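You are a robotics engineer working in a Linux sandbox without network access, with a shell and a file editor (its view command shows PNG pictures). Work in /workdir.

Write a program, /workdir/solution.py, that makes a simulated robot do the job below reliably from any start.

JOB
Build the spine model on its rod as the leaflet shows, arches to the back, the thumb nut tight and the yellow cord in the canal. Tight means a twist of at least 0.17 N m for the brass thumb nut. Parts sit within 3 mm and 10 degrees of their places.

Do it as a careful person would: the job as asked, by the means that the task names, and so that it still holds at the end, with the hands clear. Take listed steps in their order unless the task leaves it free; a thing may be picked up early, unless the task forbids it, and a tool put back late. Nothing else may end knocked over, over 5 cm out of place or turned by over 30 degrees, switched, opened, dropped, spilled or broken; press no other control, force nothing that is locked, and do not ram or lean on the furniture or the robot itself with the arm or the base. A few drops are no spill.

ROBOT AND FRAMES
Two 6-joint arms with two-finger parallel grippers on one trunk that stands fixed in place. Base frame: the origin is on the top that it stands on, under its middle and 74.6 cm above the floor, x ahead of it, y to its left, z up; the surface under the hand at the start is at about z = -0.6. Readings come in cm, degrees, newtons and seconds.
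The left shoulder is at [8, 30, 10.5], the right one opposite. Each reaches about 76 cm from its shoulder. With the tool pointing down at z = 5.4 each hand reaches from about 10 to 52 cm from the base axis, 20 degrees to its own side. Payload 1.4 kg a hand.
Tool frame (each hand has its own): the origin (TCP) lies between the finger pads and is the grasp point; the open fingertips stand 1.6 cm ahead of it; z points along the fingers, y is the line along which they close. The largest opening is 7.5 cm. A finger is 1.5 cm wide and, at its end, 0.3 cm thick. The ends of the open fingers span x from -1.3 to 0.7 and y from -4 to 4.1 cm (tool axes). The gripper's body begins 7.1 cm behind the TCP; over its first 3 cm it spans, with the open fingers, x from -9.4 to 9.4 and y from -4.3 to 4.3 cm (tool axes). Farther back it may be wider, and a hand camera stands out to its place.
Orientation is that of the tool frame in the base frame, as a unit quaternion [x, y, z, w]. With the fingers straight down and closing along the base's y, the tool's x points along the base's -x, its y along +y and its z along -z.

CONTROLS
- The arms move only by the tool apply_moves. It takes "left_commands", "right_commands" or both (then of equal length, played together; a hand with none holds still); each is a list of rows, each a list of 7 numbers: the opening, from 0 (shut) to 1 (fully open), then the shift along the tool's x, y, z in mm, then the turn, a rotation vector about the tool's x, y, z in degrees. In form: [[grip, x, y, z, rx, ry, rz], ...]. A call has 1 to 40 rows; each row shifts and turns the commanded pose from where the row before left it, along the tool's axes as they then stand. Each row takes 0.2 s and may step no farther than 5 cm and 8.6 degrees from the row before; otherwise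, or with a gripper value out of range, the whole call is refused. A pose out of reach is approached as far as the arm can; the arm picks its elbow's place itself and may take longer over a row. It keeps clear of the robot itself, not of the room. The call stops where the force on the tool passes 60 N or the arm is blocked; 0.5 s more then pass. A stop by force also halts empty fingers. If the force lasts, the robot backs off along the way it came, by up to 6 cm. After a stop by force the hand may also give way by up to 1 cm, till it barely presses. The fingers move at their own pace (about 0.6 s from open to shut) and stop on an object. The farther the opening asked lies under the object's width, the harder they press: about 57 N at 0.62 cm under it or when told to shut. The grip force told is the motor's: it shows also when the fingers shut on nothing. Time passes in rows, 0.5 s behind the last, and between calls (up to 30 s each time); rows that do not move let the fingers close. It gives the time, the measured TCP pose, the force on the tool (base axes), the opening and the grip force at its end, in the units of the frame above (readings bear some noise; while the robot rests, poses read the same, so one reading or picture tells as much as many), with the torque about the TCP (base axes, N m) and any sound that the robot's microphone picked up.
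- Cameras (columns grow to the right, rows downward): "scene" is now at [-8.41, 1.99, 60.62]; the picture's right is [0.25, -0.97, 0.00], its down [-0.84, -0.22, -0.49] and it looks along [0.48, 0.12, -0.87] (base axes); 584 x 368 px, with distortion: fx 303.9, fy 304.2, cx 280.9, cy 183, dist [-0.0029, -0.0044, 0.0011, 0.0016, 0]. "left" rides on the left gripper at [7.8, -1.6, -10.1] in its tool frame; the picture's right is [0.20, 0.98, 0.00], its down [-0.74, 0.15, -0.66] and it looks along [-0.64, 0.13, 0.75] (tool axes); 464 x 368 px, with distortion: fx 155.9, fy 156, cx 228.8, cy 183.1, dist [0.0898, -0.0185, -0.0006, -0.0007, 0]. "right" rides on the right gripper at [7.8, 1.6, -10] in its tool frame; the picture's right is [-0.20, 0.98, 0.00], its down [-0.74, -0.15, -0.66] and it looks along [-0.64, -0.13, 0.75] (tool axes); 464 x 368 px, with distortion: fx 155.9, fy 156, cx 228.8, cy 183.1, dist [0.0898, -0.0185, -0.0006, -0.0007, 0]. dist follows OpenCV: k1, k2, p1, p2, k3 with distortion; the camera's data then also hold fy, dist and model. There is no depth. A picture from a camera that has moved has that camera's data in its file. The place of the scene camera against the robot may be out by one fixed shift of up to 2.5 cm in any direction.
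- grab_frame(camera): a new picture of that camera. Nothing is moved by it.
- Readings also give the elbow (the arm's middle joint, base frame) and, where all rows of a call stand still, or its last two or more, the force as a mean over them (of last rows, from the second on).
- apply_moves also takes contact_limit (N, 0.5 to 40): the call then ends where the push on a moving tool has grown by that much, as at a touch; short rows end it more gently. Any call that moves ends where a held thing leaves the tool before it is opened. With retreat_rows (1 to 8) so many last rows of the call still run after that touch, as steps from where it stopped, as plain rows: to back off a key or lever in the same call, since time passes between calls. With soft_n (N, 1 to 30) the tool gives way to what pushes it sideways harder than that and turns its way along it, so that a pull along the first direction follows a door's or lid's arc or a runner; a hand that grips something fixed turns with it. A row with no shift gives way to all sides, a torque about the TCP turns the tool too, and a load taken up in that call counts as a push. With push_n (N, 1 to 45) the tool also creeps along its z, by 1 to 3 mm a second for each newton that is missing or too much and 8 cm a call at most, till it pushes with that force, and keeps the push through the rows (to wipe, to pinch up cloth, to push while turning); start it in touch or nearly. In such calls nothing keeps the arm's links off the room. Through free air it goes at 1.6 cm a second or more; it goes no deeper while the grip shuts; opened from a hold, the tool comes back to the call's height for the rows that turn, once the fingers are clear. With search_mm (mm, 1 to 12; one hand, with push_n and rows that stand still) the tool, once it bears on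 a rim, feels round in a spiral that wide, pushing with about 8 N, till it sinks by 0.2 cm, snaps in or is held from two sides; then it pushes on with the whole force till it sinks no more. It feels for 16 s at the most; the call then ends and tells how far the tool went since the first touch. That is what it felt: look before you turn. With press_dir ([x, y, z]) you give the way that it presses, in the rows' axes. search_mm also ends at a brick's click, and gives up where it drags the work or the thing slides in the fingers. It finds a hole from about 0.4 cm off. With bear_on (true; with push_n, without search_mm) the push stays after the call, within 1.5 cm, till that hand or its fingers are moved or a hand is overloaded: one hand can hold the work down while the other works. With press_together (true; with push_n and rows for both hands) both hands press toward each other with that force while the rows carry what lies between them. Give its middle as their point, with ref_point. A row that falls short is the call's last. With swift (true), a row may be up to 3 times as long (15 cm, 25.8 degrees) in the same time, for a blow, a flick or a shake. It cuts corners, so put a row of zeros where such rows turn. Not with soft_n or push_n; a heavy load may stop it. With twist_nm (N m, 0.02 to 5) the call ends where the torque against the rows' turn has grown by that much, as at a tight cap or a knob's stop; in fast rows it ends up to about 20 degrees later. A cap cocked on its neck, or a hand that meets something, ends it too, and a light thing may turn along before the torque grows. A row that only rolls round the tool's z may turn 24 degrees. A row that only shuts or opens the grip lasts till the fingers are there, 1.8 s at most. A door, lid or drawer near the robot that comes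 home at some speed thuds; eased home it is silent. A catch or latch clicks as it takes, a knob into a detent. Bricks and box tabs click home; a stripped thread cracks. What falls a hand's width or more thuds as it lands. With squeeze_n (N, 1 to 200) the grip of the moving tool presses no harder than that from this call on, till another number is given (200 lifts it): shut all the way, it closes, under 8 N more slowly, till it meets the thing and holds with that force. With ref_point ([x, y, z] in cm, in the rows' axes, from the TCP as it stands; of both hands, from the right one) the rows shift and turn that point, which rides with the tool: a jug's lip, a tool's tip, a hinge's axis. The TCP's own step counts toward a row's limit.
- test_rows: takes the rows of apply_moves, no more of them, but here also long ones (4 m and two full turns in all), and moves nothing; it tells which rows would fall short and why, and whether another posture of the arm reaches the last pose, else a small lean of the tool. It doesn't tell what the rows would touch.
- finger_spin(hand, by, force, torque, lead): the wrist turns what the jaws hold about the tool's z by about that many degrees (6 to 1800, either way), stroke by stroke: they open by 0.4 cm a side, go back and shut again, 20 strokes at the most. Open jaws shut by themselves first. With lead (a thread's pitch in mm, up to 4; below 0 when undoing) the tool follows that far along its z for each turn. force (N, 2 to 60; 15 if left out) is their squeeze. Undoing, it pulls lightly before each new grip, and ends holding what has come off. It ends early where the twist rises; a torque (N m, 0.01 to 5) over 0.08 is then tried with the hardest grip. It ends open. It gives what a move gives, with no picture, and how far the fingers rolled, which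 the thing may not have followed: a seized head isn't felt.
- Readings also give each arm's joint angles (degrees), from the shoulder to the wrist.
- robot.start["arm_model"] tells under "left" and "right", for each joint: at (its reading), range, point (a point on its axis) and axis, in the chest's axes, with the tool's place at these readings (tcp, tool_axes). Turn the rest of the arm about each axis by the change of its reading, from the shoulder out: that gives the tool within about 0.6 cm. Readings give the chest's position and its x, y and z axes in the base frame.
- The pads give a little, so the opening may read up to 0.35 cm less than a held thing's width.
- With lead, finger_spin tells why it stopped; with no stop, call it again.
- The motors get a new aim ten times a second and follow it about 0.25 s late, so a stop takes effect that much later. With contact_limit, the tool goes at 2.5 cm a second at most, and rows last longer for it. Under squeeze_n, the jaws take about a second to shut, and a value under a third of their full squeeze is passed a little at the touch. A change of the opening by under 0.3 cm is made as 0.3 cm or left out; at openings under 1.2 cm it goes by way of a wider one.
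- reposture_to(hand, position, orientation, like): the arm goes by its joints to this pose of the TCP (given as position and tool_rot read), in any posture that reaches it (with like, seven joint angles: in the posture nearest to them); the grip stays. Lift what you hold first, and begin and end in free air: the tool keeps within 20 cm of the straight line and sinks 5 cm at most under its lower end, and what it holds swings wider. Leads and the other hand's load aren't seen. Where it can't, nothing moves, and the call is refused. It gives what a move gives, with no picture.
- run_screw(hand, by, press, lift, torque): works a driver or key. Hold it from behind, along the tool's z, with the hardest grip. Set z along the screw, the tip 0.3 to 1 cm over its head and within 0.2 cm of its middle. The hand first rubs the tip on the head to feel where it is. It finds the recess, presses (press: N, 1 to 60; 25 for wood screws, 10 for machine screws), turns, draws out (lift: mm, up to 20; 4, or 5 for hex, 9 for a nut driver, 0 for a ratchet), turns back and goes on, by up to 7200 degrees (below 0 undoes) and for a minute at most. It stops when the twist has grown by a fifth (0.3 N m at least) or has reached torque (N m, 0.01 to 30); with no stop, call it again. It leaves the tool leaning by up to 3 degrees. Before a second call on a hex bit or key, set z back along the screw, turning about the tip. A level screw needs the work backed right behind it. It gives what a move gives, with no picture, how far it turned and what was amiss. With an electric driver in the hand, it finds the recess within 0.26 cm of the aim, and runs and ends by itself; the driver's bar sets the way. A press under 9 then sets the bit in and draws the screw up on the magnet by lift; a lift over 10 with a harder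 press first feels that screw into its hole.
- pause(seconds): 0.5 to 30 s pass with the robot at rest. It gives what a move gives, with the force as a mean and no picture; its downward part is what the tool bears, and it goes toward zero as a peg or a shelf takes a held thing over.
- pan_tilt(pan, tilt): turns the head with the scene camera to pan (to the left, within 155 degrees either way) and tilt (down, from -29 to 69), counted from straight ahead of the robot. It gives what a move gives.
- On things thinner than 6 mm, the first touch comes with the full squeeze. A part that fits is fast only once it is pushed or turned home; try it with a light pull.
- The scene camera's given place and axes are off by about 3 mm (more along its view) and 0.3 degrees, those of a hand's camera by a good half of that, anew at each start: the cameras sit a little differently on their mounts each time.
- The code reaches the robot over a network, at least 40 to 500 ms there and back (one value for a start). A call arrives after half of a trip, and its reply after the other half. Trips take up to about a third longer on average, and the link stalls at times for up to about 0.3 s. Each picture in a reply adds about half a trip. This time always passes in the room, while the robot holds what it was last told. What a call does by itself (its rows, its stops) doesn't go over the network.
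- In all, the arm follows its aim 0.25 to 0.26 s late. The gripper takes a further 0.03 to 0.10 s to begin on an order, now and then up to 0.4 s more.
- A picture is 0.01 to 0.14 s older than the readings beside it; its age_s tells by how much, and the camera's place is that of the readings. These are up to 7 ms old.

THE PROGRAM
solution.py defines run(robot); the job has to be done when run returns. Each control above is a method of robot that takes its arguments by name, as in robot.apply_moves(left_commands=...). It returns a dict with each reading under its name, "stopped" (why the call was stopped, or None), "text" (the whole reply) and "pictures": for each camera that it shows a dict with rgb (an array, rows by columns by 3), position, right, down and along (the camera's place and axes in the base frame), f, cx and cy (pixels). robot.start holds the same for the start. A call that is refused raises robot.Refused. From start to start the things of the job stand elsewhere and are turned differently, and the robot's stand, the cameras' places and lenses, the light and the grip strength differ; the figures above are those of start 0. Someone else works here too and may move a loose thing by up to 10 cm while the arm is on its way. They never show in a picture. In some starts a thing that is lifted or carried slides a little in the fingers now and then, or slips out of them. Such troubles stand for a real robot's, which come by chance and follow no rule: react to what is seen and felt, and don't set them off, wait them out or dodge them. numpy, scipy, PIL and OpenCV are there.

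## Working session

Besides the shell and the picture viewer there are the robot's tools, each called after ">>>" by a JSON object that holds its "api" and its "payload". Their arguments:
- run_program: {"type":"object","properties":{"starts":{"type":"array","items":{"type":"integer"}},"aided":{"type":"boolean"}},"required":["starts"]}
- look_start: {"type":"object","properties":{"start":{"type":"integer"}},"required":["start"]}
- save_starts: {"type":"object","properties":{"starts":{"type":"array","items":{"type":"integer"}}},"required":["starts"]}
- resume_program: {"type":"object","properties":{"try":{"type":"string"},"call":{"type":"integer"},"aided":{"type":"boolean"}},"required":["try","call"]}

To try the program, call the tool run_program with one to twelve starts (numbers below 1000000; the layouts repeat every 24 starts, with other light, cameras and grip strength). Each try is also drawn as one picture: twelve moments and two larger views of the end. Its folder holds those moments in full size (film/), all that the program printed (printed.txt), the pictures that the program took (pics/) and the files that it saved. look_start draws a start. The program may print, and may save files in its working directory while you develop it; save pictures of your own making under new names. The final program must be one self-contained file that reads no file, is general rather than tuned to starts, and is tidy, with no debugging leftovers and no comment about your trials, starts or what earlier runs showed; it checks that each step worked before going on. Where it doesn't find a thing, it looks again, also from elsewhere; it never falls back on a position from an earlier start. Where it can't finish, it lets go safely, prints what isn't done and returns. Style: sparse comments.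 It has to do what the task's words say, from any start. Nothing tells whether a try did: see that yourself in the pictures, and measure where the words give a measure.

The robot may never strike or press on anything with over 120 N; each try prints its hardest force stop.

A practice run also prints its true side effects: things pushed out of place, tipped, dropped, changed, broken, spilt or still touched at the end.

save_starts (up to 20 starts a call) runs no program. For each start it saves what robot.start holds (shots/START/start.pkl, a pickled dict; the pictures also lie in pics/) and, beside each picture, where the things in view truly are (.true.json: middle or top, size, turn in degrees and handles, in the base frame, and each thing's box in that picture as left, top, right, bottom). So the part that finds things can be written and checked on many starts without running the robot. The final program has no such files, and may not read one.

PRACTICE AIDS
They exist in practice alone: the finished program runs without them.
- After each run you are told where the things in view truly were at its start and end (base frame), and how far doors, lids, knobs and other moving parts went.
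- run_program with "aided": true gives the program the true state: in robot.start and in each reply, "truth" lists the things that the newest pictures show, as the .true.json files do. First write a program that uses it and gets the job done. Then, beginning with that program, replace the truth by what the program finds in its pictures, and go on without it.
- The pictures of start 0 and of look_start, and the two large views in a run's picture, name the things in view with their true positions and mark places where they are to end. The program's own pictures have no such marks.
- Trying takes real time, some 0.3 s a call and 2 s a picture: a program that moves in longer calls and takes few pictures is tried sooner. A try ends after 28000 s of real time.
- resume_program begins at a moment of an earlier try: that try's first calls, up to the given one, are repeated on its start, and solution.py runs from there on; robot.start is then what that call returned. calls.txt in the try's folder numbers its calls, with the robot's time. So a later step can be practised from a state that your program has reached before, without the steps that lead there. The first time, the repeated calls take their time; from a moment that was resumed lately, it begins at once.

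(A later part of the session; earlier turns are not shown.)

```bash
cd /workdir && wc -l src/*.py && cat mk.sh pr.sh && cat dbg.py
```

```text
  192 src/a_geom.py
  119 src/b_space.py
  141 src/c_calib.py
  123 src/d_arm.py
  120 src/e_shapes.py
  140 src/f_vision.py
  130 src/g_world.py
  175 src/h_rig.py
  220 src/i_plan.py
  171 src/j_job.py
 1531 total
#!/bin/sh
cd /workdir; cat src/[a-w]_*.py "$@" > solution.py; python3 -c "import ast;ast.parse(open('solution.py').read())"
#!/bin/sh
# pr.sh start [width]: printed text of the newest run of that start
cd /workdir; d=$(ls -d runs/*_start$1 | tail -1); grep -v '^ *$' $d/printed.txt | grep -v '^ *[~^]*$' | sed 's/array//g;s/\[ */[/g;s/ *\]/]/g;s/ *,/,/g' | tr -s ' ' | cut -c1-${2:-170}


import pickle,time,traceback
np.set_printoptions(suppress=True,precision=2,linewidth=220)
PICS=[];TRUTH=[];MOV=[];NOW=[0];JOB=[]
def say(*a):print(f'{NOW[0]:.0f}',*[round(float(x),2) if isinstance(x,(float,np.floating)) else x for x in a],flush=True)
class Spy:
    def __init__(s,r):s.r=r;s.start=r.start;s.Refused=r.Refused;s.n=0;TRUTH.append((0,r.start.get('truth') or []))
    def __getattr__(s,k):
        def call(**kw):
            s.n+=1;d=getattr(s.r,k)(**kw);NOW[0]=d.get('clock',NOW[0])
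            if d.get('truth') and k=='grab_frame':TRUTH.append((NOW[0],d['truth']))
            if k!='grab_frame':
                MOV.append((s.n,k,kw,{a:b for a,b in d.items() if a not in('pictures','text','truth')}))
                extra=[l for l in d['text'].split('\n') if l and not l.startswith(('clock','left_','right_','chest','head','left joints','right joints'))]
                if extra and k=='apply_moves' or d['stopped']:say('  !!',s.n,d['stopped'],extra)
            return d
        return call
_view=View.__init__
def _v(s,picture,owner,q=None,play=0.0,opening=0.0):
    _view(s,picture,owner,q,play,opening);j=JOB[0];s.index=len(PICS)
    PICS.append(dict(pic=dict(picture,rgb=cv2.imencode('.png',picture['rgb'])[1]),side='scene' if q is None else 'left' if owner.mirror>0 else 'right',q=q,play=play,opening=opening,t=NOW[0],qs=[a.q for a in j.arms],cal=owner.cal.copy()))
View.__init__=_v
def true(kind,p):
    c=[t for t in TRUTH[-1][1] if kind in t['name'].split() and 'holder' not in t['name']]
    if c:t=min(c,key=lambda t:norm(t['centre']-p));return np.array(t['centre']),t['yaw'],t.get('tilt')
def save(j):pickle.dump(dict(cals=[o.cal for o in j.calibration.owners],things=[vars(t) for t in j.world.things],middle=j.world.middle,yaw=j.world.yaw,top=j.top,builder=j.builder and j.builder.side,n=j.robot.n),open(f'S{j.robot.n}.pkl','wb'))
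def hook(cls,name,after=None,before=None):
    f=getattr(cls,name)
    def g(s,*a,**k):
        if before:before(s,*a)
        r=f(s,*a,**k)
        if after:after(s,r,*a)
        return r
    setattr(cls,name,g)
def things(s):return ' '.join(f'{t.kind[:3]}({t.p[0]:.0f},{t.p[1]:.0f}){t.score:.2f}' for t in s.world.things)+f' missing {s.world.missing()}'
hook(Rig,'__init__',lambda s,r,*a:JOB.append(s))
hook(Rig,'survey',lambda s,r:say('survey',things(s)))
hook(Rig,'calibrate',lambda s,r,*a:say('cal',r*156,len(s.calibration.pairs),len(s.calibration.marks)))
hook(Rig,'explore',lambda s,r,k:say('explored',things(s)),lambda s,k:say('explore',s.world.missing()))
hook(Builder,'prepare',lambda s,r:say('prepared',s.builder.side,s.stand.p,s.stand.yaw,things(s)))
hook(Handler,'inspect',lambda s,r,t,g,a:say(' look',len(PICS)-1,t.kind,r,t.p[:2],(t.p-s._p)[:2],t.yaw,t.score,true(t.kind,t.p)),lambda s,t,*a:setattr(s,'_p',t.p))
hook(Handler,'pick',lambda s,r,t,g:say(' pick',t.kind,g.arm.side,g.twist,g.tilt,'open',g.arm.opening,'off',s.held.offset-g.pose(t.p,t.yaw)[1].T@(t.p-g.pose(t.p,t.yaw)[0])))
hook(Handler,'put',lambda s,r,p,y:say(' put',p[:2],y))
hook(Arm,'hover',lambda s,r,p,rot,off,tol:say('  hover',s.robot.n-s._n,'at',(s.carried(off)-JOB[0].stand.p),'err',p-s.carried(off),'bias',s.bias),lambda s,*a:setattr(s,'_n',s.robot.n))
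hook(Builder,'thread',lambda s,r:say('  in',s.builder.carried(s.held.offset)-s.stand.p))
hook(Builder,'slide',lambda s,r,z:say('  seat',s.builder.carried(s.held.offset)-s.stand.p,s.top,s.builder.reply[s.builder.side+'_ft_force']))
for _n in('mount','tighten','lay_cord'):hook(Builder,_n,None,lambda s,*a,n=_n:(say('==',n,*a,'call',s.robot.n),save(s)))
_run=run
def main(robot):_run(robot)
def run(robot):
    try:main(Spy(robot))
    except Exception:print(traceback.format_exc())
    say('end',time.process_time())
    pickle.dump(dict(pics=PICS,truth=TRUTH,mov=MOV,start={k:v for k,v in robot.start.items() if k!='pictures'}),open('D.pkl','wb'));print(' '*3000)
```

```bash
cd /workdir && cat src/a_geom.py src/b_space.py
```

```text
import itertools

import cv2
import numpy as np
from scipy import fft, ndimage
from scipy.optimize import linear_sum_assignment
from scipy.spatial.transform import Rotation

UP = np.array([0.0, 0.0, 1.0])
JOINTS = [0, 1, 3, 4, 5, 6]


def norm(v):
    return np.linalg.norm(v, axis=-1)


def unit(v):
    return v / norm(v)[..., None]


def wrap(angle, period=360.0):
    return (angle + period / 2) % period - period / 2


def vec(x, y, z):
    return np.stack(np.broadcast_arrays(x, y, z), -1).astype(float)


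def heading(angle):
    return vec(np.cos(np.radians(angle)), np.sin(np.radians(angle)), 0)


def bearing(v):
    return np.degrees(np.arctan2(v[..., 1], v[..., 0]))


def apply(rot, v):
    return (rot @ np.asarray(v, float)[..., None])[..., 0]


def turn(axis, angle):
    a = np.radians(angle)
    i, j = (axis + 1) % 3, (axis + 2) % 3
    rot = np.zeros(np.shape(a) + (3, 3))
    rot[..., axis, axis] = 1
    rot[..., i, i] = rot[..., j, j] = np.cos(a)
    rot[..., j, i] = np.sin(a)
    rot[..., i, j] = -np.sin(a)
    return rot


def from_rotvec(degrees):
    return Rotation.from_rotvec(degrees, degrees=True).as_matrix()


def to_rotvec(rot):
    return Rotation.from_matrix(rot).as_rotvec(degrees=True)


def attitude(yaw, tilt):
    """Tool axes with the fingers raised by tilt from straight down toward the heading yaw."""
    return turn(2, yaw) @ turn(1, 180.0 - np.asarray(tilt))


class Chain:
    """Kinematics of one arm, as read from the motors and as calibrated by its camera."""

    # base turn, base shift, joint offsets, sag, play of the first joint, camera turn, camera shift
    SPREAD = np.array([1, 1.5, 1, 1, .7, .7, 1, 1, 2.5, 2, 2, .1, .15, .3, .5, .1,
                       .2, .2, .2, .15, .15, .15])

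    def __init__(self, start, side):
        model = start["arm_model"][side]
        points = np.array(model["point"])[JOINTS] + start["chest position"]
        axes = np.array(model["axis"])[JOINTS]
        at = np.array(model["at"])[JOINTS]
        self.low, self.high = np.array(model["range"])[JOINTS].T
        self.mirror = -np.sign(axes[0, 2])
        self.base = vec(*points[0, :2], points[1, 2])
        fore = points[3] - points[2]
        self.crank = at[1] + at[2] - np.degrees(np.arccos(unit(fore)[2]))
        self.links = norm(np.array([points[1] - self.base, points[2] - points[1], fore,
                                    np.cross(points[4] - points[3], axes[4])]))
        self.hand = np.zeros(3)
        wrist, rot = self.nominal(at)
        self.hand = rot.T @ (np.add(model["tcp"], start["chest position"]) - wrist)
        self.cal = np.zeros(len(self.SPREAD))

    def skeleton(self, q):
        """Shoulder, elbow and both wrist points, and the tool's axes."""
        yaw = -self.mirror * q[..., 0]
        pitch = np.cumsum(q[..., 1:4], -1) - [0, self.crank, 0]
        out = heading(yaw)[..., None, :]
        a = np.radians(np.concatenate([np.full_like(q[..., :1], 90), pitch], -1))[..., None]
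        points = self.base + np.cumsum(self.links[:, None] * (np.sin(a) * out + np.cos(a) * UP), -2)
        rot = (turn(2, yaw) @ turn(1, pitch[..., 2]) @ turn(0, self.mirror * (90 - q[..., 4]))
               @ turn(2, -self.mirror * q[..., 5]))
        return points, rot

    def nominal(self, q):
        points, rot = self.skeleton(q)
        return points[..., 3, :] + apply(rot, self.hand), rot

    def nominal_joints(self, p, rot):
        wrist = p - apply(rot, self.hand) - self.base
        yaw = bearing(wrist)
        local = turn(2, -yaw) @ rot
        pitch = np.degrees(np.arctan2(local[..., 0, 2], local[..., 2, 2])) % 360
        local = turn(1, -pitch) @ local
        swing = np.degrees(np.arctan2(-local[..., 1, 2], local[..., 2, 2]))
        roll = np.degrees(np.arctan2(-local[..., 0, 1], local[..., 0, 0]))
        offset, upper, fore, drop = self.links
        r = norm(wrist[..., :2]) - offset - drop * np.sin(np.radians(pitch))
        z = wrist[..., 2] - drop * np.cos(np.radians(pitch))
        bend = np.arccos(np.clip((r * r + z * z - upper ** 2 - fore ** 2) / (2 * upper * fore), -1, 1))
        q2 = np.degrees(np.arctan2(r, z) - np.arctan2(fore * np.sin(bend), upper + fore * np.cos(bend)))
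        q3 = np.degrees(bend) + self.crank
        m = self.mirror
        return np.stack([-m * yaw, q2, q3, pitch - q2 - q3, 90 - m * swing, -m * roll], -1)

    def joint_error(self, q, cal):
        points, rot = self.skeleton(q)
        yaw = -self.mirror * q[..., 0]
        reach = np.sum((points - self.base) * heading(yaw)[..., None, :], -1)
        levers = np.diff(reach, axis=-1) * [0.33, 0.22, 0.13]
        levers[..., 2] += 0.9 * np.sum(rot[..., 2] * heading(yaw), -1)
        error = np.zeros(q.shape)
        error[..., 1:] = cal[6:11]
        error[..., 1:4] += cal[11:14] * (np.cumsum(levers[..., ::-1], -1)[..., ::-1] - [6, 5, 0])
        error[..., 4] += cal[14] * self.mirror * np.sum(rot[..., 2] * heading(yaw + 90), -1)
        return error

    def pose(self, q, play=0.0, cal=None):
        cal = self.cal if cal is None else cal
        true = q + self.joint_error(q, cal)
        true[..., 0] += cal[15] * play
        p, rot = self.nominal(true)
        lean = from_rotvec(cal[:3])
        return apply(lean, p - self.base) + self.base + cal[3:6], lean @ rot

    def joints(self, p, rot):
        lean = from_rotvec(-self.cal[:3])
        true = self.nominal_joints(apply(lean, p - self.base - self.cal[3:6]) + self.base, lean @ rot)
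        return true - self.joint_error(true - self.joint_error(true, self.cal), self.cal)

    def room(self, q):
        """Degrees left to the nearest joint limit, the stretched elbow or the wrist over the base."""
        limits = np.minimum(q - self.low, self.high - q).min(-1)
        wrist = np.sum((self.skeleton(q)[0][..., 3, :] - self.base) * heading(-self.mirror * q[..., 0]), -1)
        return np.min([limits, (q[..., 2] - self.crank - 12) / 2, 3 * (wrist - 4), 72 - abs(q[..., 4] - 90)], 0)

    def raised(self, q, heights):
        """Postures straight above q or, at the edge of the reach, lifted by the shoulder alone."""
        p, rot = self.pose(q)
        if self.room(self.joints(p + 5 * UP, rot)) > 2:
            return self.joints(p + np.outer(heights, UP), rot)
        return q - np.outer(np.degrees(heights) / norm(p - self.base), np.eye(6)[1])


class Camera:
    """A pinhole camera with lens distortion at a pose."""

    def __init__(self, picture):
        self.rgb = picture["rgb"]
        self.matrix = np.array([[picture["f"], 0, picture["cx"]],
                                [0, picture.get("fy", picture["f"]), picture["cy"]], [0, 0, 1.0]])
        self.dist = np.array(picture.get("dist", np.zeros(5)), float)
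        self.p = np.array(picture["position"], float)
        self.rot = Rotation.from_matrix(np.array([picture[k] for k in ("right", "down", "along")]).T).as_matrix()

    def project(self, points):
        local = (points - self.p) @ self.rot
        depth = np.maximum(local[..., 2], 0.1)
        x, y = local[..., 0] / depth, local[..., 1] / depth
        far = np.maximum(np.hypot(x, y) / 2, 1)
        x, y = x / far, y / far
        k1, k2, p1, p2 = self.dist[:4]
        r = x * x + y * y
        gain = 1 + k1 * r + k2 * r * r
        xy = np.stack([x * gain + 2 * p1 * x * y + p2 * (r + 2 * x * x),
                       y * gain + 2 * p2 * x * y + p1 * (r + 2 * y * y)], -1)
        return xy * np.minimum(far, 5)[..., None] * np.diag(self.matrix)[:2] + self.matrix[:2, 2]

    def rays(self, pixels):
        """Unit rays in the camera's own axes."""
        xy = cv2.undistortPointsIter(np.array(pixels, float).reshape(-1, 1, 2), self.matrix, self.dist,
                                     None, None, (cv2.TERM_CRITERIA_COUNT, 20, 0))[:, 0]
        return unit(vec(*xy.T, 1))

    def on_plane(self, pixels, z):
        rays = self.rays(pixels) @ self.rot.T
        return self.p + rays * ((z - self.p[2]) / np.minimum(rays[:, 2:], -1e-3))


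class Trouble(Exception):
    """A step did not go as planned; the caller may look again and retry."""


def block(centre, top, yaw=0.0, half=(0.0, 0.0), radius=0.0):
    """An upright obstacle: a rectangle with rounded corners that rises to top."""
    return [centre[0], centre[1], yaw, half[0], half[1], radius, top]


def block_distance(points, blocks):
    x, y, yaw, a, b, radius, top = np.array(blocks, np.float32).T
    points = points.astype(np.float32)
    dx, dy = points[..., :1] - x, points[..., 1:2] - y
    c, s = np.cos(np.radians(yaw)), np.sin(np.radians(yaw))
    u, v = np.maximum(abs(c * dx + s * dy) - a, 0), np.maximum(abs(c * dy - s * dx) - b, 0)
    side, above = np.sqrt(u * u + v * v) - radius, points[..., 2:] - top
    outside = np.sqrt(np.maximum(side, 0) ** 2 + np.maximum(above, 0) ** 2)
    return (outside + np.minimum(np.maximum(side, above), 0)).min(-1)


def frame_blocks(chain, pole=75.0):
    frame = [block((0, 0), 3.5, radius=5.8), block((-2, 0), pole, half=(2, 0), radius=4.0)]
    for foot in (chain.base, chain.base * [1, -1, 1]):
        frame += [block(foot, 16.0, radius=6.5), block(foot, 2.6, half=(3.8, 10.2), radius=0.6)]
    return frame


def finger_balls(opening):
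    half = opening / 2
    shape = [(0.0, 0.0, 1.0, 0.7), (-0.3, 0.3, 0.0, 0.9), (-1.0, 0.5, -1.0, 1.1),
             (-0.8, 0.9, -3.0, 1.3), (-3.0, 0.9, -3.0, 1.4),
             (-1.0, 1.2, -5.5, 1.7), (-4.2, 1.2, -5.5, 1.8), (-7.5, 1.2, -6.6, 1.7)]
    return np.array([(x, s * (half + y), z, r) for x, y, z, r in shape for s in (-1, 1)])


def hand_balls(mirror):
    rails = [(x, y, -8.4, 1.8) for x in (-1.2, -4.4, -7.7) for y in (-3, 0, 3)]
    motor = [(-4.4, 0, -11.5, 3.2), (-4.4, 0, -16.0, 3.5)]
    camera = [(x, -mirror * y, -11.2, r) for x, y, r in ((0.5, 0.7, 0.9), (3, 1.0, 0.9), (5.5, 1.3, 0.9))]
    return np.array(rails + motor + camera + [(8.5, -mirror * 1.75, -11.0, 1.75)])


class Body:
    """An arm as a set of balls, the hand's first."""

    ARM_RADII = np.array([3.8, 4.6, 3.8, 3.5, 3.5, 4.5, 5.5, 4.2, 3.8, 3.8])

    def __init__(self, chain, opening, load=None):
        self.chain = chain
        self.load = np.zeros((0, 4)) if load is None else load
        self.tool = np.vstack([self.load, finger_balls(opening), hand_balls(chain.mirror)])
        self.radii = np.r_[self.tool[:, 3], self.ARM_RADII]

    def centres(self, q):
        p, rot = self.chain.pose(q)
        hand = p[..., None, :] + self.tool[:, :3] @ np.swapaxes(rot, -1, -2)
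        shoulder, elbow, knuckle, wrist = np.moveaxis(self.chain.skeleton(q)[0], -2, 0)
        across = heading(90 - self.chain.mirror * q[..., 0])
        motor = wrist + 6.0 * np.cross(unit(wrist - knuckle), across)
        arm = ([motor] + [knuckle + t * (elbow - knuckle) for t in np.linspace(0, 1, 6)]
               + [elbow + t * (shoulder - elbow) for t in (0.25, 0.5, 0.75)])
        return np.concatenate([hand, np.stack(arm, -2)], -2)

    def clearance(self, q, blocks, others=None):
        """The least gap to the table, the blocks, the robot's own frame and the other arm."""
        c, r, n = self.centres(q), self.radii, len(self.tool)
        gaps = [(block_distance(c, blocks) - r).min(-1), (c[..., 2] - r)[..., len(self.load) + 6:].min(-1)]
        gaps.append((block_distance(c[..., :-3, :], frame_blocks(self.chain)) - r[:-3]).min(-1))
        gaps.append((norm(c[..., :n, None, :] - c[..., None, -6:, :]) - r[:n, None] - r[-6:]).min((-1, -2)) - 0.5)
        if others is not None:
            gaps.append((norm(c[..., ::2, None, :] - others[:, :3]) - r[::2, None] - others[:, 3]).min((-1, -2)) - 4)
        return np.where(self.chain.room(q) > 1, np.min(gaps, 0), -9)

    def height(self, q):
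        return (self.centres(q)[..., 2] - self.radii).min(-1)


def between(a, b, step=2.0):
    return np.linspace(a, b, int(abs(b - a).max() / step) + 2)[1:]


def route(chain, start, goal, free):
    """Corners of a free path in joint space, from two trees that grow toward each other."""
    rng = np.random.default_rng(0)
    weight = np.array([1, 1, 1, 0.6, 0.4, 0.3])

    def grow(tree, target):
        branch = min(tree, key=lambda b: norm((b[-1] - target) * weight))
        steps = between(branch[-1], target)
        good = np.cumprod(free(steps)).sum()
        reached = good == len(steps)
        if reached or good > 2:
            tree.append(branch + [steps[-1 if reached else good * 2 // 3]])
        return reached

    trees = [[start]], [[goal]]
    if grow(trees[0], goal):
        return [goal]
    for i in range(600):
        target = start + rng.uniform() * (goal - start) + rng.normal(0, rng.uniform(5, 45), 6)
        if i % 6 < 2:
            p, rot = chain.pose((start, goal)[i % 2])
            target = chain.joints(p + rng.uniform([-7, -7, 0], [7, 7, 14]), rot)
        grow(trees[i % 2], target)
        if grow(trees[1 - i % 2], trees[i % 2][-1][-1]):
            break
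    else:
        return None
    corners = trees[0][-1] + trees[1][-1][-2::-1]
    for _ in range(2):
        points = np.vstack([corners[0]] + [between(a, b, 12) for a, b in zip(corners, corners[1:])])
        kept = [0]
        while kept[-1] < len(points) - 1:
            ahead = range(len(points) - 1, kept[-1] + 1, -1)
            kept.append(next((k for k in ahead if free(between(points[kept[-1]], points[k])).all()), kept[-1] + 1))
        corners = list(points[kept[::-1]])
    return corners[1:]
```

```bash
cd /workdir && cat src/c_calib.py src/d_arm.py src/e_shapes.py
```

```text
class View(Camera):
    """A picture whose pose follows the calibration of the arm or head that took it."""

    def __init__(self, picture, owner, q=None, play=0.0, opening=0.0):
        super().__init__(picture)
        self.owner, self.q, self.play, self.opening = owner, q, play, opening
        self.told = self.p, self.rot
        if q is not None:
            p, rot = owner.nominal(q)
            self.told = rot.T @ (self.p - p), rot.T @ self.rot
        self.update()

    def update(self):
        p, rot = view_poses([self], self.owner.cal)
        self.p, self.rot = p[0], rot[0]


class Head:
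    """The scene camera's own error: a turn and a shift."""

    SPREAD = np.array([.3, .3, .3, 1.5, 1.5, 1.5, .2, .2, .4])

    def __init__(self):
        self.cal = np.zeros(len(self.SPREAD))


def view_poses(views, cal):
    told_p, told_rot = (np.array([v.told[k] for v in views]) for k in (0, 1))
    if views[0].q is None:
        return told_p + cal[3:6] + told_rot @ cal[6:9], told_rot @ from_rotvec(cal[:3])
    p, rot = views[0].owner.pose(np.array([v.q for v in views]), np.array([v.play for v in views]), cal)
    return p + apply(rot, told_p + cal[19:22]), rot @ told_rot @ from_rotvec(cal[16:19])


def gripper_free(view):
    mask = np.ones(view.rgb.shape[:2], np.uint8)
    if view.q is not None:
        p, rot = view.owner.pose(view.q, view.play)
        finger = np.array([(0.5, 0, 1.8), (-0.4, 0, 1.8), (0.5, 0.6, 1.8), (-1.2, 0, -6.5), (-0.8, 3.0, -4.2),
                           (-1.2, 3.0, -6.5), (-8, 0, -6.5)]) + [0, view.opening / 2 - 0.15, 0]
        body = np.array(list(itertools.product((-9.4, -1.2), (-5.9, 5.9), (-5.6, -13))))
        for points in (finger, finger * [1, -1, 1], body):
            fill(mask, view.project(p + points @ rot.T), 0)
    return mask


def features(view):
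    sift = cv2.SIFT_create(800, contrastThreshold=0.02, enable_precise_upscale=True)
    spots, codes = sift.detectAndCompute(cv2.cvtColor(view.rgb, cv2.COLOR_RGB2GRAY), gripper_free(view))
    return view.rays([s.pt for s in spots]), np.sqrt(codes / codes.sum(1, keepdims=True))


def matches(first, second):
    likeness = first[1] @ second[1].T
    rows, best = np.arange(len(likeness)), likeness.argmax(1)
    top, mutual = likeness[rows, best], likeness.argmax(0)[best] == rows
    likeness[rows, best] = 0
    good = mutual & (1 - top < 0.55 * (1 - likeness.max(1)))
    return first[0][good], second[0][best[good]]


class Calibration:
    """Fits the errors of both arms and the head to what their cameras saw; the table becomes z = 0."""

    def __init__(self, owners):
        self.owners, self.views, self.found = owners, [], []
        self.pairs = np.zeros((0, 8))
        self.marks = np.zeros((0, 7))
        self.mean = np.concatenate([np.eye(len(o.cal))[5] * 0.6 for o in owners])
        self.spread = np.concatenate([o.SPREAD for o in owners])
        self.adopt(self.mean)

    def split(self, x):
        return np.split(x, np.cumsum([len(o.cal) for o in self.owners])[:-1])

    def adopt(self, x):
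        for owner, cal in zip(self.owners, self.split(x)):
            owner.cal = cal.copy()
        for view in self.views:
            view.update()

    def add(self, view):
        new = features(view)
        for i, (other, old) in enumerate(zip(self.views, self.found)):
            if view.rot[:, 2] @ other.rot[:, 2] < 0.4 or norm(view.p - other.p) < 1:
                continue
            a, b = matches(old, new)
            if len(a) < 16:
                continue
            fit = cv2.findEssentialMat(a[:, :2] / a[:, 2:], b[:, :2] / b[:, 2:], np.eye(3), cv2.RANSAC, 0.99, 0.005)[1]
            keep = np.flatnonzero(fit)
            if len(keep) >= 14:
                keep = keep[::len(keep) // 50 + 1]
                ends = np.tile([i, len(self.views)], (len(keep), 1))
                self.pairs = np.vstack([self.pairs, np.c_[ends, a[keep], b[keep]]])
        self.views.append(view)
        self.found.append(new)

    def mark(self, sightings):
        """Take the tops of well seen parts, whose heights are known, as landmarks."""
        rows = []
        for name, seen in enumerate(sightings):
            for view, thing in seen:
                ray = thing.p + thing.shape.height * UP - view.p
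                if thing.score > 0.65 and thing.kind in (*TIPS, "disc", "collar", "nut"):
                    rows.append([self.views.index(view), name, thing.shape.height, norm(ray), *unit(ray @ view.rot)])
        self.marks = np.reshape(rows, (-1, 7))

    def misfit(self, x):
        p, rot = np.zeros((len(self.views), 3)), np.zeros((len(self.views), 3, 3))
        for owner, cal in zip(self.owners, self.split(x)):
            own = [i for i, v in enumerate(self.views) if v.owner is owner]
            if own:
                p[own], rot[own] = view_poses([self.views[i] for i in own], cal)
        i, j = self.pairs[:, :2].T.astype(int)
        a, b = apply(rot[i], self.pairs[:, 2:5]), apply(rot[j], self.pairs[:, 5:8])
        across_a, across_b = np.cross(p[j] - p[i], a), np.cross(p[j] - p[i], b)
        pairs = np.sum(across_a * b, -1) / np.hypot(norm(across_a), norm(across_b))
        i, name = self.marks[:, :2].T.astype(int)
        rays, distance = apply(rot[i], self.marks[:, 4:]), self.marks[:, 3]
        square = (np.eye(3) - rays[:, None] * rays[..., None]) / distance[:, None, None] ** 2
        eye = p[i] - self.marks[:, 2:3] * UP
        same = (name[:, None] == name).astype(float)
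        place = np.linalg.solve(np.tensordot(same, square[:, :2, :2], 1), (same @ apply(square, eye))[:, :2, None])
        marks = apply(square, vec(*place[..., 0].T, 0) - eye) * distance[:, None]
        return pairs, marks

    def solve(self, slack=0.05):
        x = np.concatenate([o.cal for o in self.owners])
        for width in np.r_[np.geomspace(slack, 0.003, 9), 0.003, 0.003]:
            pairs, marks = self.misfit(x)
            error = np.append(pairs, marks)
            slope = np.array([np.append(*self.misfit(x + step)) - error for step in np.eye(len(x)) * 1e-3]) / 1e-3
            weight = np.r_[np.minimum(1, 60 * len(self.views) / (len(pairs) + 1)) / (1 + (pairs / width) ** 2),
                           np.repeat(2 / (1 + (norm(marks) / width / 2) ** 2), 3)] / 0.004 ** 2
            x = x - np.linalg.solve((slope * weight) @ slope.T + np.diag(self.spread ** -2.0),
                                    (slope * weight) @ error + (x - self.mean) / self.spread ** 2)
        self.adopt(x)
        return np.median(np.append(abs(pairs), norm(marks)))


def straight(start, end, step=1.5, angle=4.0):
    """Poses along a straight move, without the first."""
    shift, twist = end[0] - start[0], to_rotvec(end[1] @ start[1].T)
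    t = np.linspace(0, 1, int(max(norm(shift) / step, norm(twist) / angle)) + 2)[1:, None]
    return start[0] + t * shift, from_rotvec(t * twist) @ start[1]


class Arm:
    """Drives one arm along joint paths and makes up for the friction in its joints."""

    FRICTION = np.array([0.2, 0.42, 0.4, 0.42, 0.3, 0.36])
    SPAN = 7.5

    def __init__(self, robot, side):
        self.robot, self.side = robot, side
        self.chain = Chain(robot.start, side)
        self.q, self.play, self.grip = None, 0.0, 1.0
        self.read(robot.start)
        self.aim = self.goal = self.q
        self.bias = np.zeros(3)

    def read(self, reply):
        q = np.array(reply[self.side + "_joint angles"], float)[JOINTS]
        p = self.chain.nominal(q + np.eye(7, 6, -1) * 0.1)[0]
        slope = (p[1:] - p[0]) * 10
        q += slope @ np.linalg.solve(slope.T @ slope + 0.12 * np.eye(3), reply[self.side + "_position"] - p[0])
        if self.q is not None:
            self.play = np.clip(self.play + (q[0] - self.q[0]) / 0.12, -1, 1)
        self.q, self.reply = q, reply
        self.opening = reply[self.side + "_opening"]

    def pose(self):
        return self.chain.pose(self.q, self.play)

    def target(self):
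        return self.chain.pose(self.goal)

    def sync(self):
        """Make the robot's commanded pose the one that the arm stands in."""
        self.aim = self.goal = self.q
        p, rot = self.chain.nominal(self.q)
        try:
            self.read(self.robot.reposture_to(hand=self.side, position=p.tolist(),
                                              orientation=Rotation.from_matrix(rot).as_quat().tolist()))
        except self.robot.Refused:
            pass

    def rows(self, path):
        p, rot = self.chain.nominal(np.vstack([self.aim, path]))
        back = np.swapaxes(rot[:-1], 1, 2)
        return np.c_[np.full(len(back), self.grip), 10 * apply(back, np.diff(p, axis=0)), to_rotvec(back @ rot[1:])]

    def send(self, path, **options):
        rows = self.rows(path)
        pieces = np.maximum(norm(rows[:, 1:4]) / 48, norm(rows[:, 4:]) / 8.3).astype(int) + 1
        path = np.vstack([np.linspace(a, b, n + 1)[1:] for a, b, n in zip([self.aim, *path], path, pieces)])
        for first in range(0, len(path), 40):
            part = path[first:first + 40]
            self.read(self.robot.apply_moves(**{self.side + "_commands": self.rows(part).tolist()}, **options))
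            self.aim = part[-1]
            short = any(words in self.reply["text"] for words in ("out of reach", "would meet"))
            if short or self.reply["stopped"]:
                why = self.reply["stopped"] or "fell short"
                self.sync()
                raise Trouble(f"the {self.side} arm stopped: {why}")

    def follow(self, path, **options):
        lead = self.FRICTION * np.clip(np.diff(np.vstack([self.q, path]), axis=0) / 0.1, -1, 1)
        self.goal = path[-1]
        self.send(path + lead, **options)

    def line(self, p, rot=None, step=1.5, **options):
        start = self.target()
        path = self.chain.joints(*straight(start, (p, start[1] if rot is None else rot), step))
        if self.chain.room(path).min() < 0:
            raise Trouble("out of the arm's reach")
        self.follow(path, **options)

    def swing(self, corners):
        path = [self.goal]
        for corner in corners:
            p, rot = self.chain.nominal(np.linspace(path[-1], corner, 21))
            turns = to_rotvec(rot[1:] @ np.swapaxes(rot[:-1], 1, 2))
            count = 20 * max(norm(np.diff(p, axis=0)).max() / 4.2, norm(turns).max() / 7.5)
            path += list(np.linspace(path[-1], corner, int(count) + 2)[1:])
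        self.follow(np.array(path[1:]))

    def shift(self, by, step=1.5):
        self.line(self.target()[0] + by, step=step)

    def lower(self, q):
        """Come down into a posture, with a stop just above it to take out the error."""
        path = self.chain.raised(q, [3.0, 1.8, 1.0, 0.4, 0.0])
        self.follow(path[:3])
        self.follow(path[3:] + np.clip(path[2] - self.q, -1.2, 1.2))

    def rise(self, height):
        self.follow(self.chain.raised(self.goal, height * np.array([0.15, 0.4, 0.7, 1.0])))

    def hover(self, point, rot, offset, tolerance):
        """Bring the tool's point offset onto point, repeating one approach from above till it lands well."""
        for _ in range(5):
            path = self.chain.joints(point - rot @ offset + self.bias + np.outer([1.5, 0.8, 0.3, 0], UP), rot)
            path[0] -= [0.5, 0, 0, 0, 0.8, 0.8]
            self.follow(path)
            error = point - self.carried(offset)
            self.bias = np.clip(self.bias + 0.8 * error, -0.7, 0.7)
            if norm(error * [1, 1, 0.4]) < tolerance:
                break

    def carried(self, offset):
        p, rot = self.pose()
        return p + rot @ offset

    def jaws(self, width, **options):
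        self.grip = min(width / self.SPAN, 1.0)
        self.send(self.aim[None], **options)

    def view(self):
        picture = self.robot.grab_frame(camera=self.side)["pictures"][self.side]
        return View(picture, self.chain, self.q, self.play, self.opening)


TABLE, TOP, SIDE, HOLE, EXTRA, TIP, UNKNOWN = range(7)
BONE = np.array([205, 192, 168])
TIPS = {"red": (185, 50, 35), "orange": (195, 115, 30), "yellow": (195, 165, 40),
        "green": (40, 130, 70), "blue": (40, 100, 185), "purple": (125, 75, 165)}
# width, depth and height of the body, and the span of the side processes
VERTEBRAE = {"red": (5.0, 3.6, 2.6, 8.6), "orange": (4.85, 3.5, 2.58, 8.8), "yellow": (4.7, 3.35, 2.5, 9.3),
             "green": (4.5, 3.2, 2.45, 8.4), "blue": (4.3, 3.1, 2.4, 7.6), "purple": (4.1, 2.95, 2.25, 5.6)}
CANAL = 2.7
PLATE_TOP, SACRUM_TOP, BAR_TOP, ROD_TOP = 1.6, 5.6, 24.35, 27.3
CORD_SLOPE = 9.0


def oval(depth, width, z, power=2.0, x=0.0):
    ray = heading(np.arange(0, 360, 9.0))
    return ray / (abs(ray) ** power).sum(1, keepdims=True) ** (1 / power) * [depth / 2, width / 2, 0] + [x, 0, z]


def prism(depth, width, low, high, power=2.0, x=0.0, paints=(SIDE, TOP)):
    top = oval(depth, width, high, power, x)
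    return [(np.vstack([top, oval(depth, width, low, power, x)]), paints[0]), (top, paints[1])]


def blob(radius, *centres):
    ball = unit(np.array([v for v in itertools.product((-1.0, 0, 1), repeat=3) if any(v)]))
    return np.vstack([radius * ball + centre for centre in centres])


class Shape:
    """A thing as convex solids in painting order; x points to its back, the origin lies under its hole."""

    def __init__(self, solids, colours, blocks, width=0.0, height=0.0, period=360):
        self.solids, self.blocks = solids, np.array(blocks, float)
        self.colours = np.array([(80, 100, 85), *colours], float)
        self.width, self.height, self.period = width, height, period
        self.points = np.vstack([points for points, _ in solids])
        self.radius = norm(self.points[:, :2]).max()


def vertebra(width, depth, height, span, tip):
    z = height / 2
    half = [(0.42, 0.6, [(1.2, 1.25, 0.6), (3.2, 1.2, 0.5)]), (0.36, 0.9, [(3.3, 1.1, 0.4), (3.95, 0, 0.4)]),
            (0.45, 0.1, [(3.7, 1.95, 0.4)]), (0.38, 0.1, [(2.5, 1.5, 0.25), (2.95, span / 2 - 0.4, 0.25)])]
    arch = [(blob(r, *np.multiply(ridge, [1, y, 1]) + z * UP), drop) for r, drop, ridge in half for y in (-1, 1)]
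    side, top = prism(depth, width, 0, height, 2.4)
    solids = [side, (oval(2, 2, 0.4, x=CANAL), SIDE), *[(np.vstack([p, p - drop * UP]), SIDE) for p, drop in arch],
              (blob(0.42, (4.7, 0, z - 0.3), (4.7, 0, z + 0.2), (6.7, 0, z - 0.3), (6.7, 0, z)), TIP),
              *[(p, EXTRA) for p, _ in arch], top, (oval(0.72, 1.02, height, 20), HOLE)]
    blocks = [block((0, 0), height, half=(0.2, (width - depth) / 2 + 0.2), radius=depth / 2 - 0.2),
              block((3.2, 0), z + 0.9, half=(0.4, 1.7), radius=0.7),
              block((2.85, 0), z + 0.6, half=(0, span / 2 - 0.5), radius=0.5),
              block((5.6, 0), z + 0.6, half=(1.2, 0), radius=0.45)]
    return Shape(solids, [BONE, BONE * 0.45, BONE * 0.25, BONE * 0.92, tip], blocks, width, height)


def ring(depth, width, height, hole, colours):
    flat = depth < width
    solids = prism(depth, width, 0, height, 2.4 if flat else 2) + [(oval(*hole, height, 20 if flat else 2), HOLE)]
    blocks = [block((0, 0), height, half=(0, (width - depth) / 2), radius=depth / 2)]
    return Shape(solids, colours, blocks, width, height, 180 if flat else 0)


def cord():
    """It lies on its flange and its tip; x points to the tip and the origin lies under the flange."""
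    def piece(*rings):
        points = np.vstack([oval(size, size, along) for along, size in rings])
        return points @ turn(1, 90 + CORD_SLOPE).T + 1.2 * UP, TOP

    solids = [piece((0, 1.05), (5.5, 0.9), (7.0, 0.25)), piece((-0.15, 2.4), (0.15, 2.4)), piece((-2.15, 1.3), (0, 1.3))]
    blocks = [block((3.4, 0), 1.5, half=(3.2, 0), radius=0.5), block((0, 0), 2.4, half=(0, 0.9), radius=0.3),
              block((-0.8, 0), 2.2, half=(0.7, 0), radius=0.7)]
    return Shape(solids, [(180, 160, 90)], blocks, 1.3, 1.2)


def stand():
    wings = [(blob(1.7, (0.6, y * 2.2, 3.6), (0.8, y * 4.0, 3.7)), EXTRA) for y in (-1, 1)]
    solids = (prism(15, 17, 0, PLATE_TOP, 60, 1.25) + wings + [(blob(1.6, (3.0, 0, 3.6)), EXTRA)]
              + [(np.vstack([oval(3.1, 3.8, PLATE_TOP), oval(3.8, 5.2, SACRUM_TOP, 2.4)]), HOLE),
                 (oval(3.8, 5.2, SACRUM_TOP, 2.4), TIP)])
    blocks = [block((1.25, 0), PLATE_TOP, half=(7.5, 8.5)), block((1.5, 0), SACRUM_TOP, half=(1.5, 3.6), radius=2.1),
              block((0, 0), ROD_TOP, radius=0.5)]
    return Shape(solids, [(215, 215, 215), (120, 120, 120), BONE * 0.7, BONE * 0.85, BONE], blocks, 17, PLATE_TOP)


def holder():
    solids = prism(8, 8, 0, 0.5, 60) + prism(6, 6, 0.5, 7.8, 60) + [(oval(1.3, 1.3, 7.8), HOLE)]
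    return Shape(solids, [(205, 175, 140), (130, 100, 60), (50, 35, 20)], [block((0, 0), 7.8, half=(4, 4))], 8, 4, 90)


def leaflet():
    def board(half, low, high):
        return np.array([(0.573 * z - 9.7, y, z) for z in (low, high) for y in (-half, half)])

    steps = [block((1.25 * k, 0), 4.42 * (k + 1), half=(9.7 - 1.25 * k, 21)) for k in range(6)]
    return Shape([(board(21, 0, 8), TOP), (board(19.5, 1.5, 12), UNKNOWN), (board(26, 7, 12), UNKNOWN)], [(190, 188, 182)], steps, 42, 0)


SHAPES = {name: vertebra(*size, TIPS[name]) for name, size in VERTEBRAE.items()}
SHAPES.update(
    vertebra=vertebra(4.55, 3.3, 2.45, 8.0, (130, 110, 85)), cord=cord(), stand=stand(), holder=holder(),
    disc=ring(3.1, 4.35, 0.8, (0.75, 1.12), [(170, 195, 220), (85, 110, 135), (40, 55, 65)]),
    collar=ring(2.2, 2.2, 0.9, (0.65, 0.65), [(65, 65, 65), (15, 15, 15), (5, 5, 5)]),
    nut=ring(2.4, 2.4, 1.4, (0.6, 0.6), [(190, 150, 80), (55, 45, 15), (50, 30, 5)]), leaflet=leaflet())


class Thing:
    """A shape at a place on the table, with how well it matched the picture."""

    def __init__(self, kind, p, yaw=0.0, score=0.0, colours=None):
        self.kind, self.p, self.yaw, self.score, self.colours = kind, np.array(p, float), yaw, score, colours

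    @property
    def shape(self):
        return SHAPES[self.kind]

    def blocks(self):
        blocks = self.shape.blocks.copy()
        blocks[:, :2] = blocks[:, :2] @ turn(2, self.yaw)[:2, :2].T + self.p[:2]
        return list(blocks + [0, 0, self.yaw, 0, 0, 0, self.p[2]])
```

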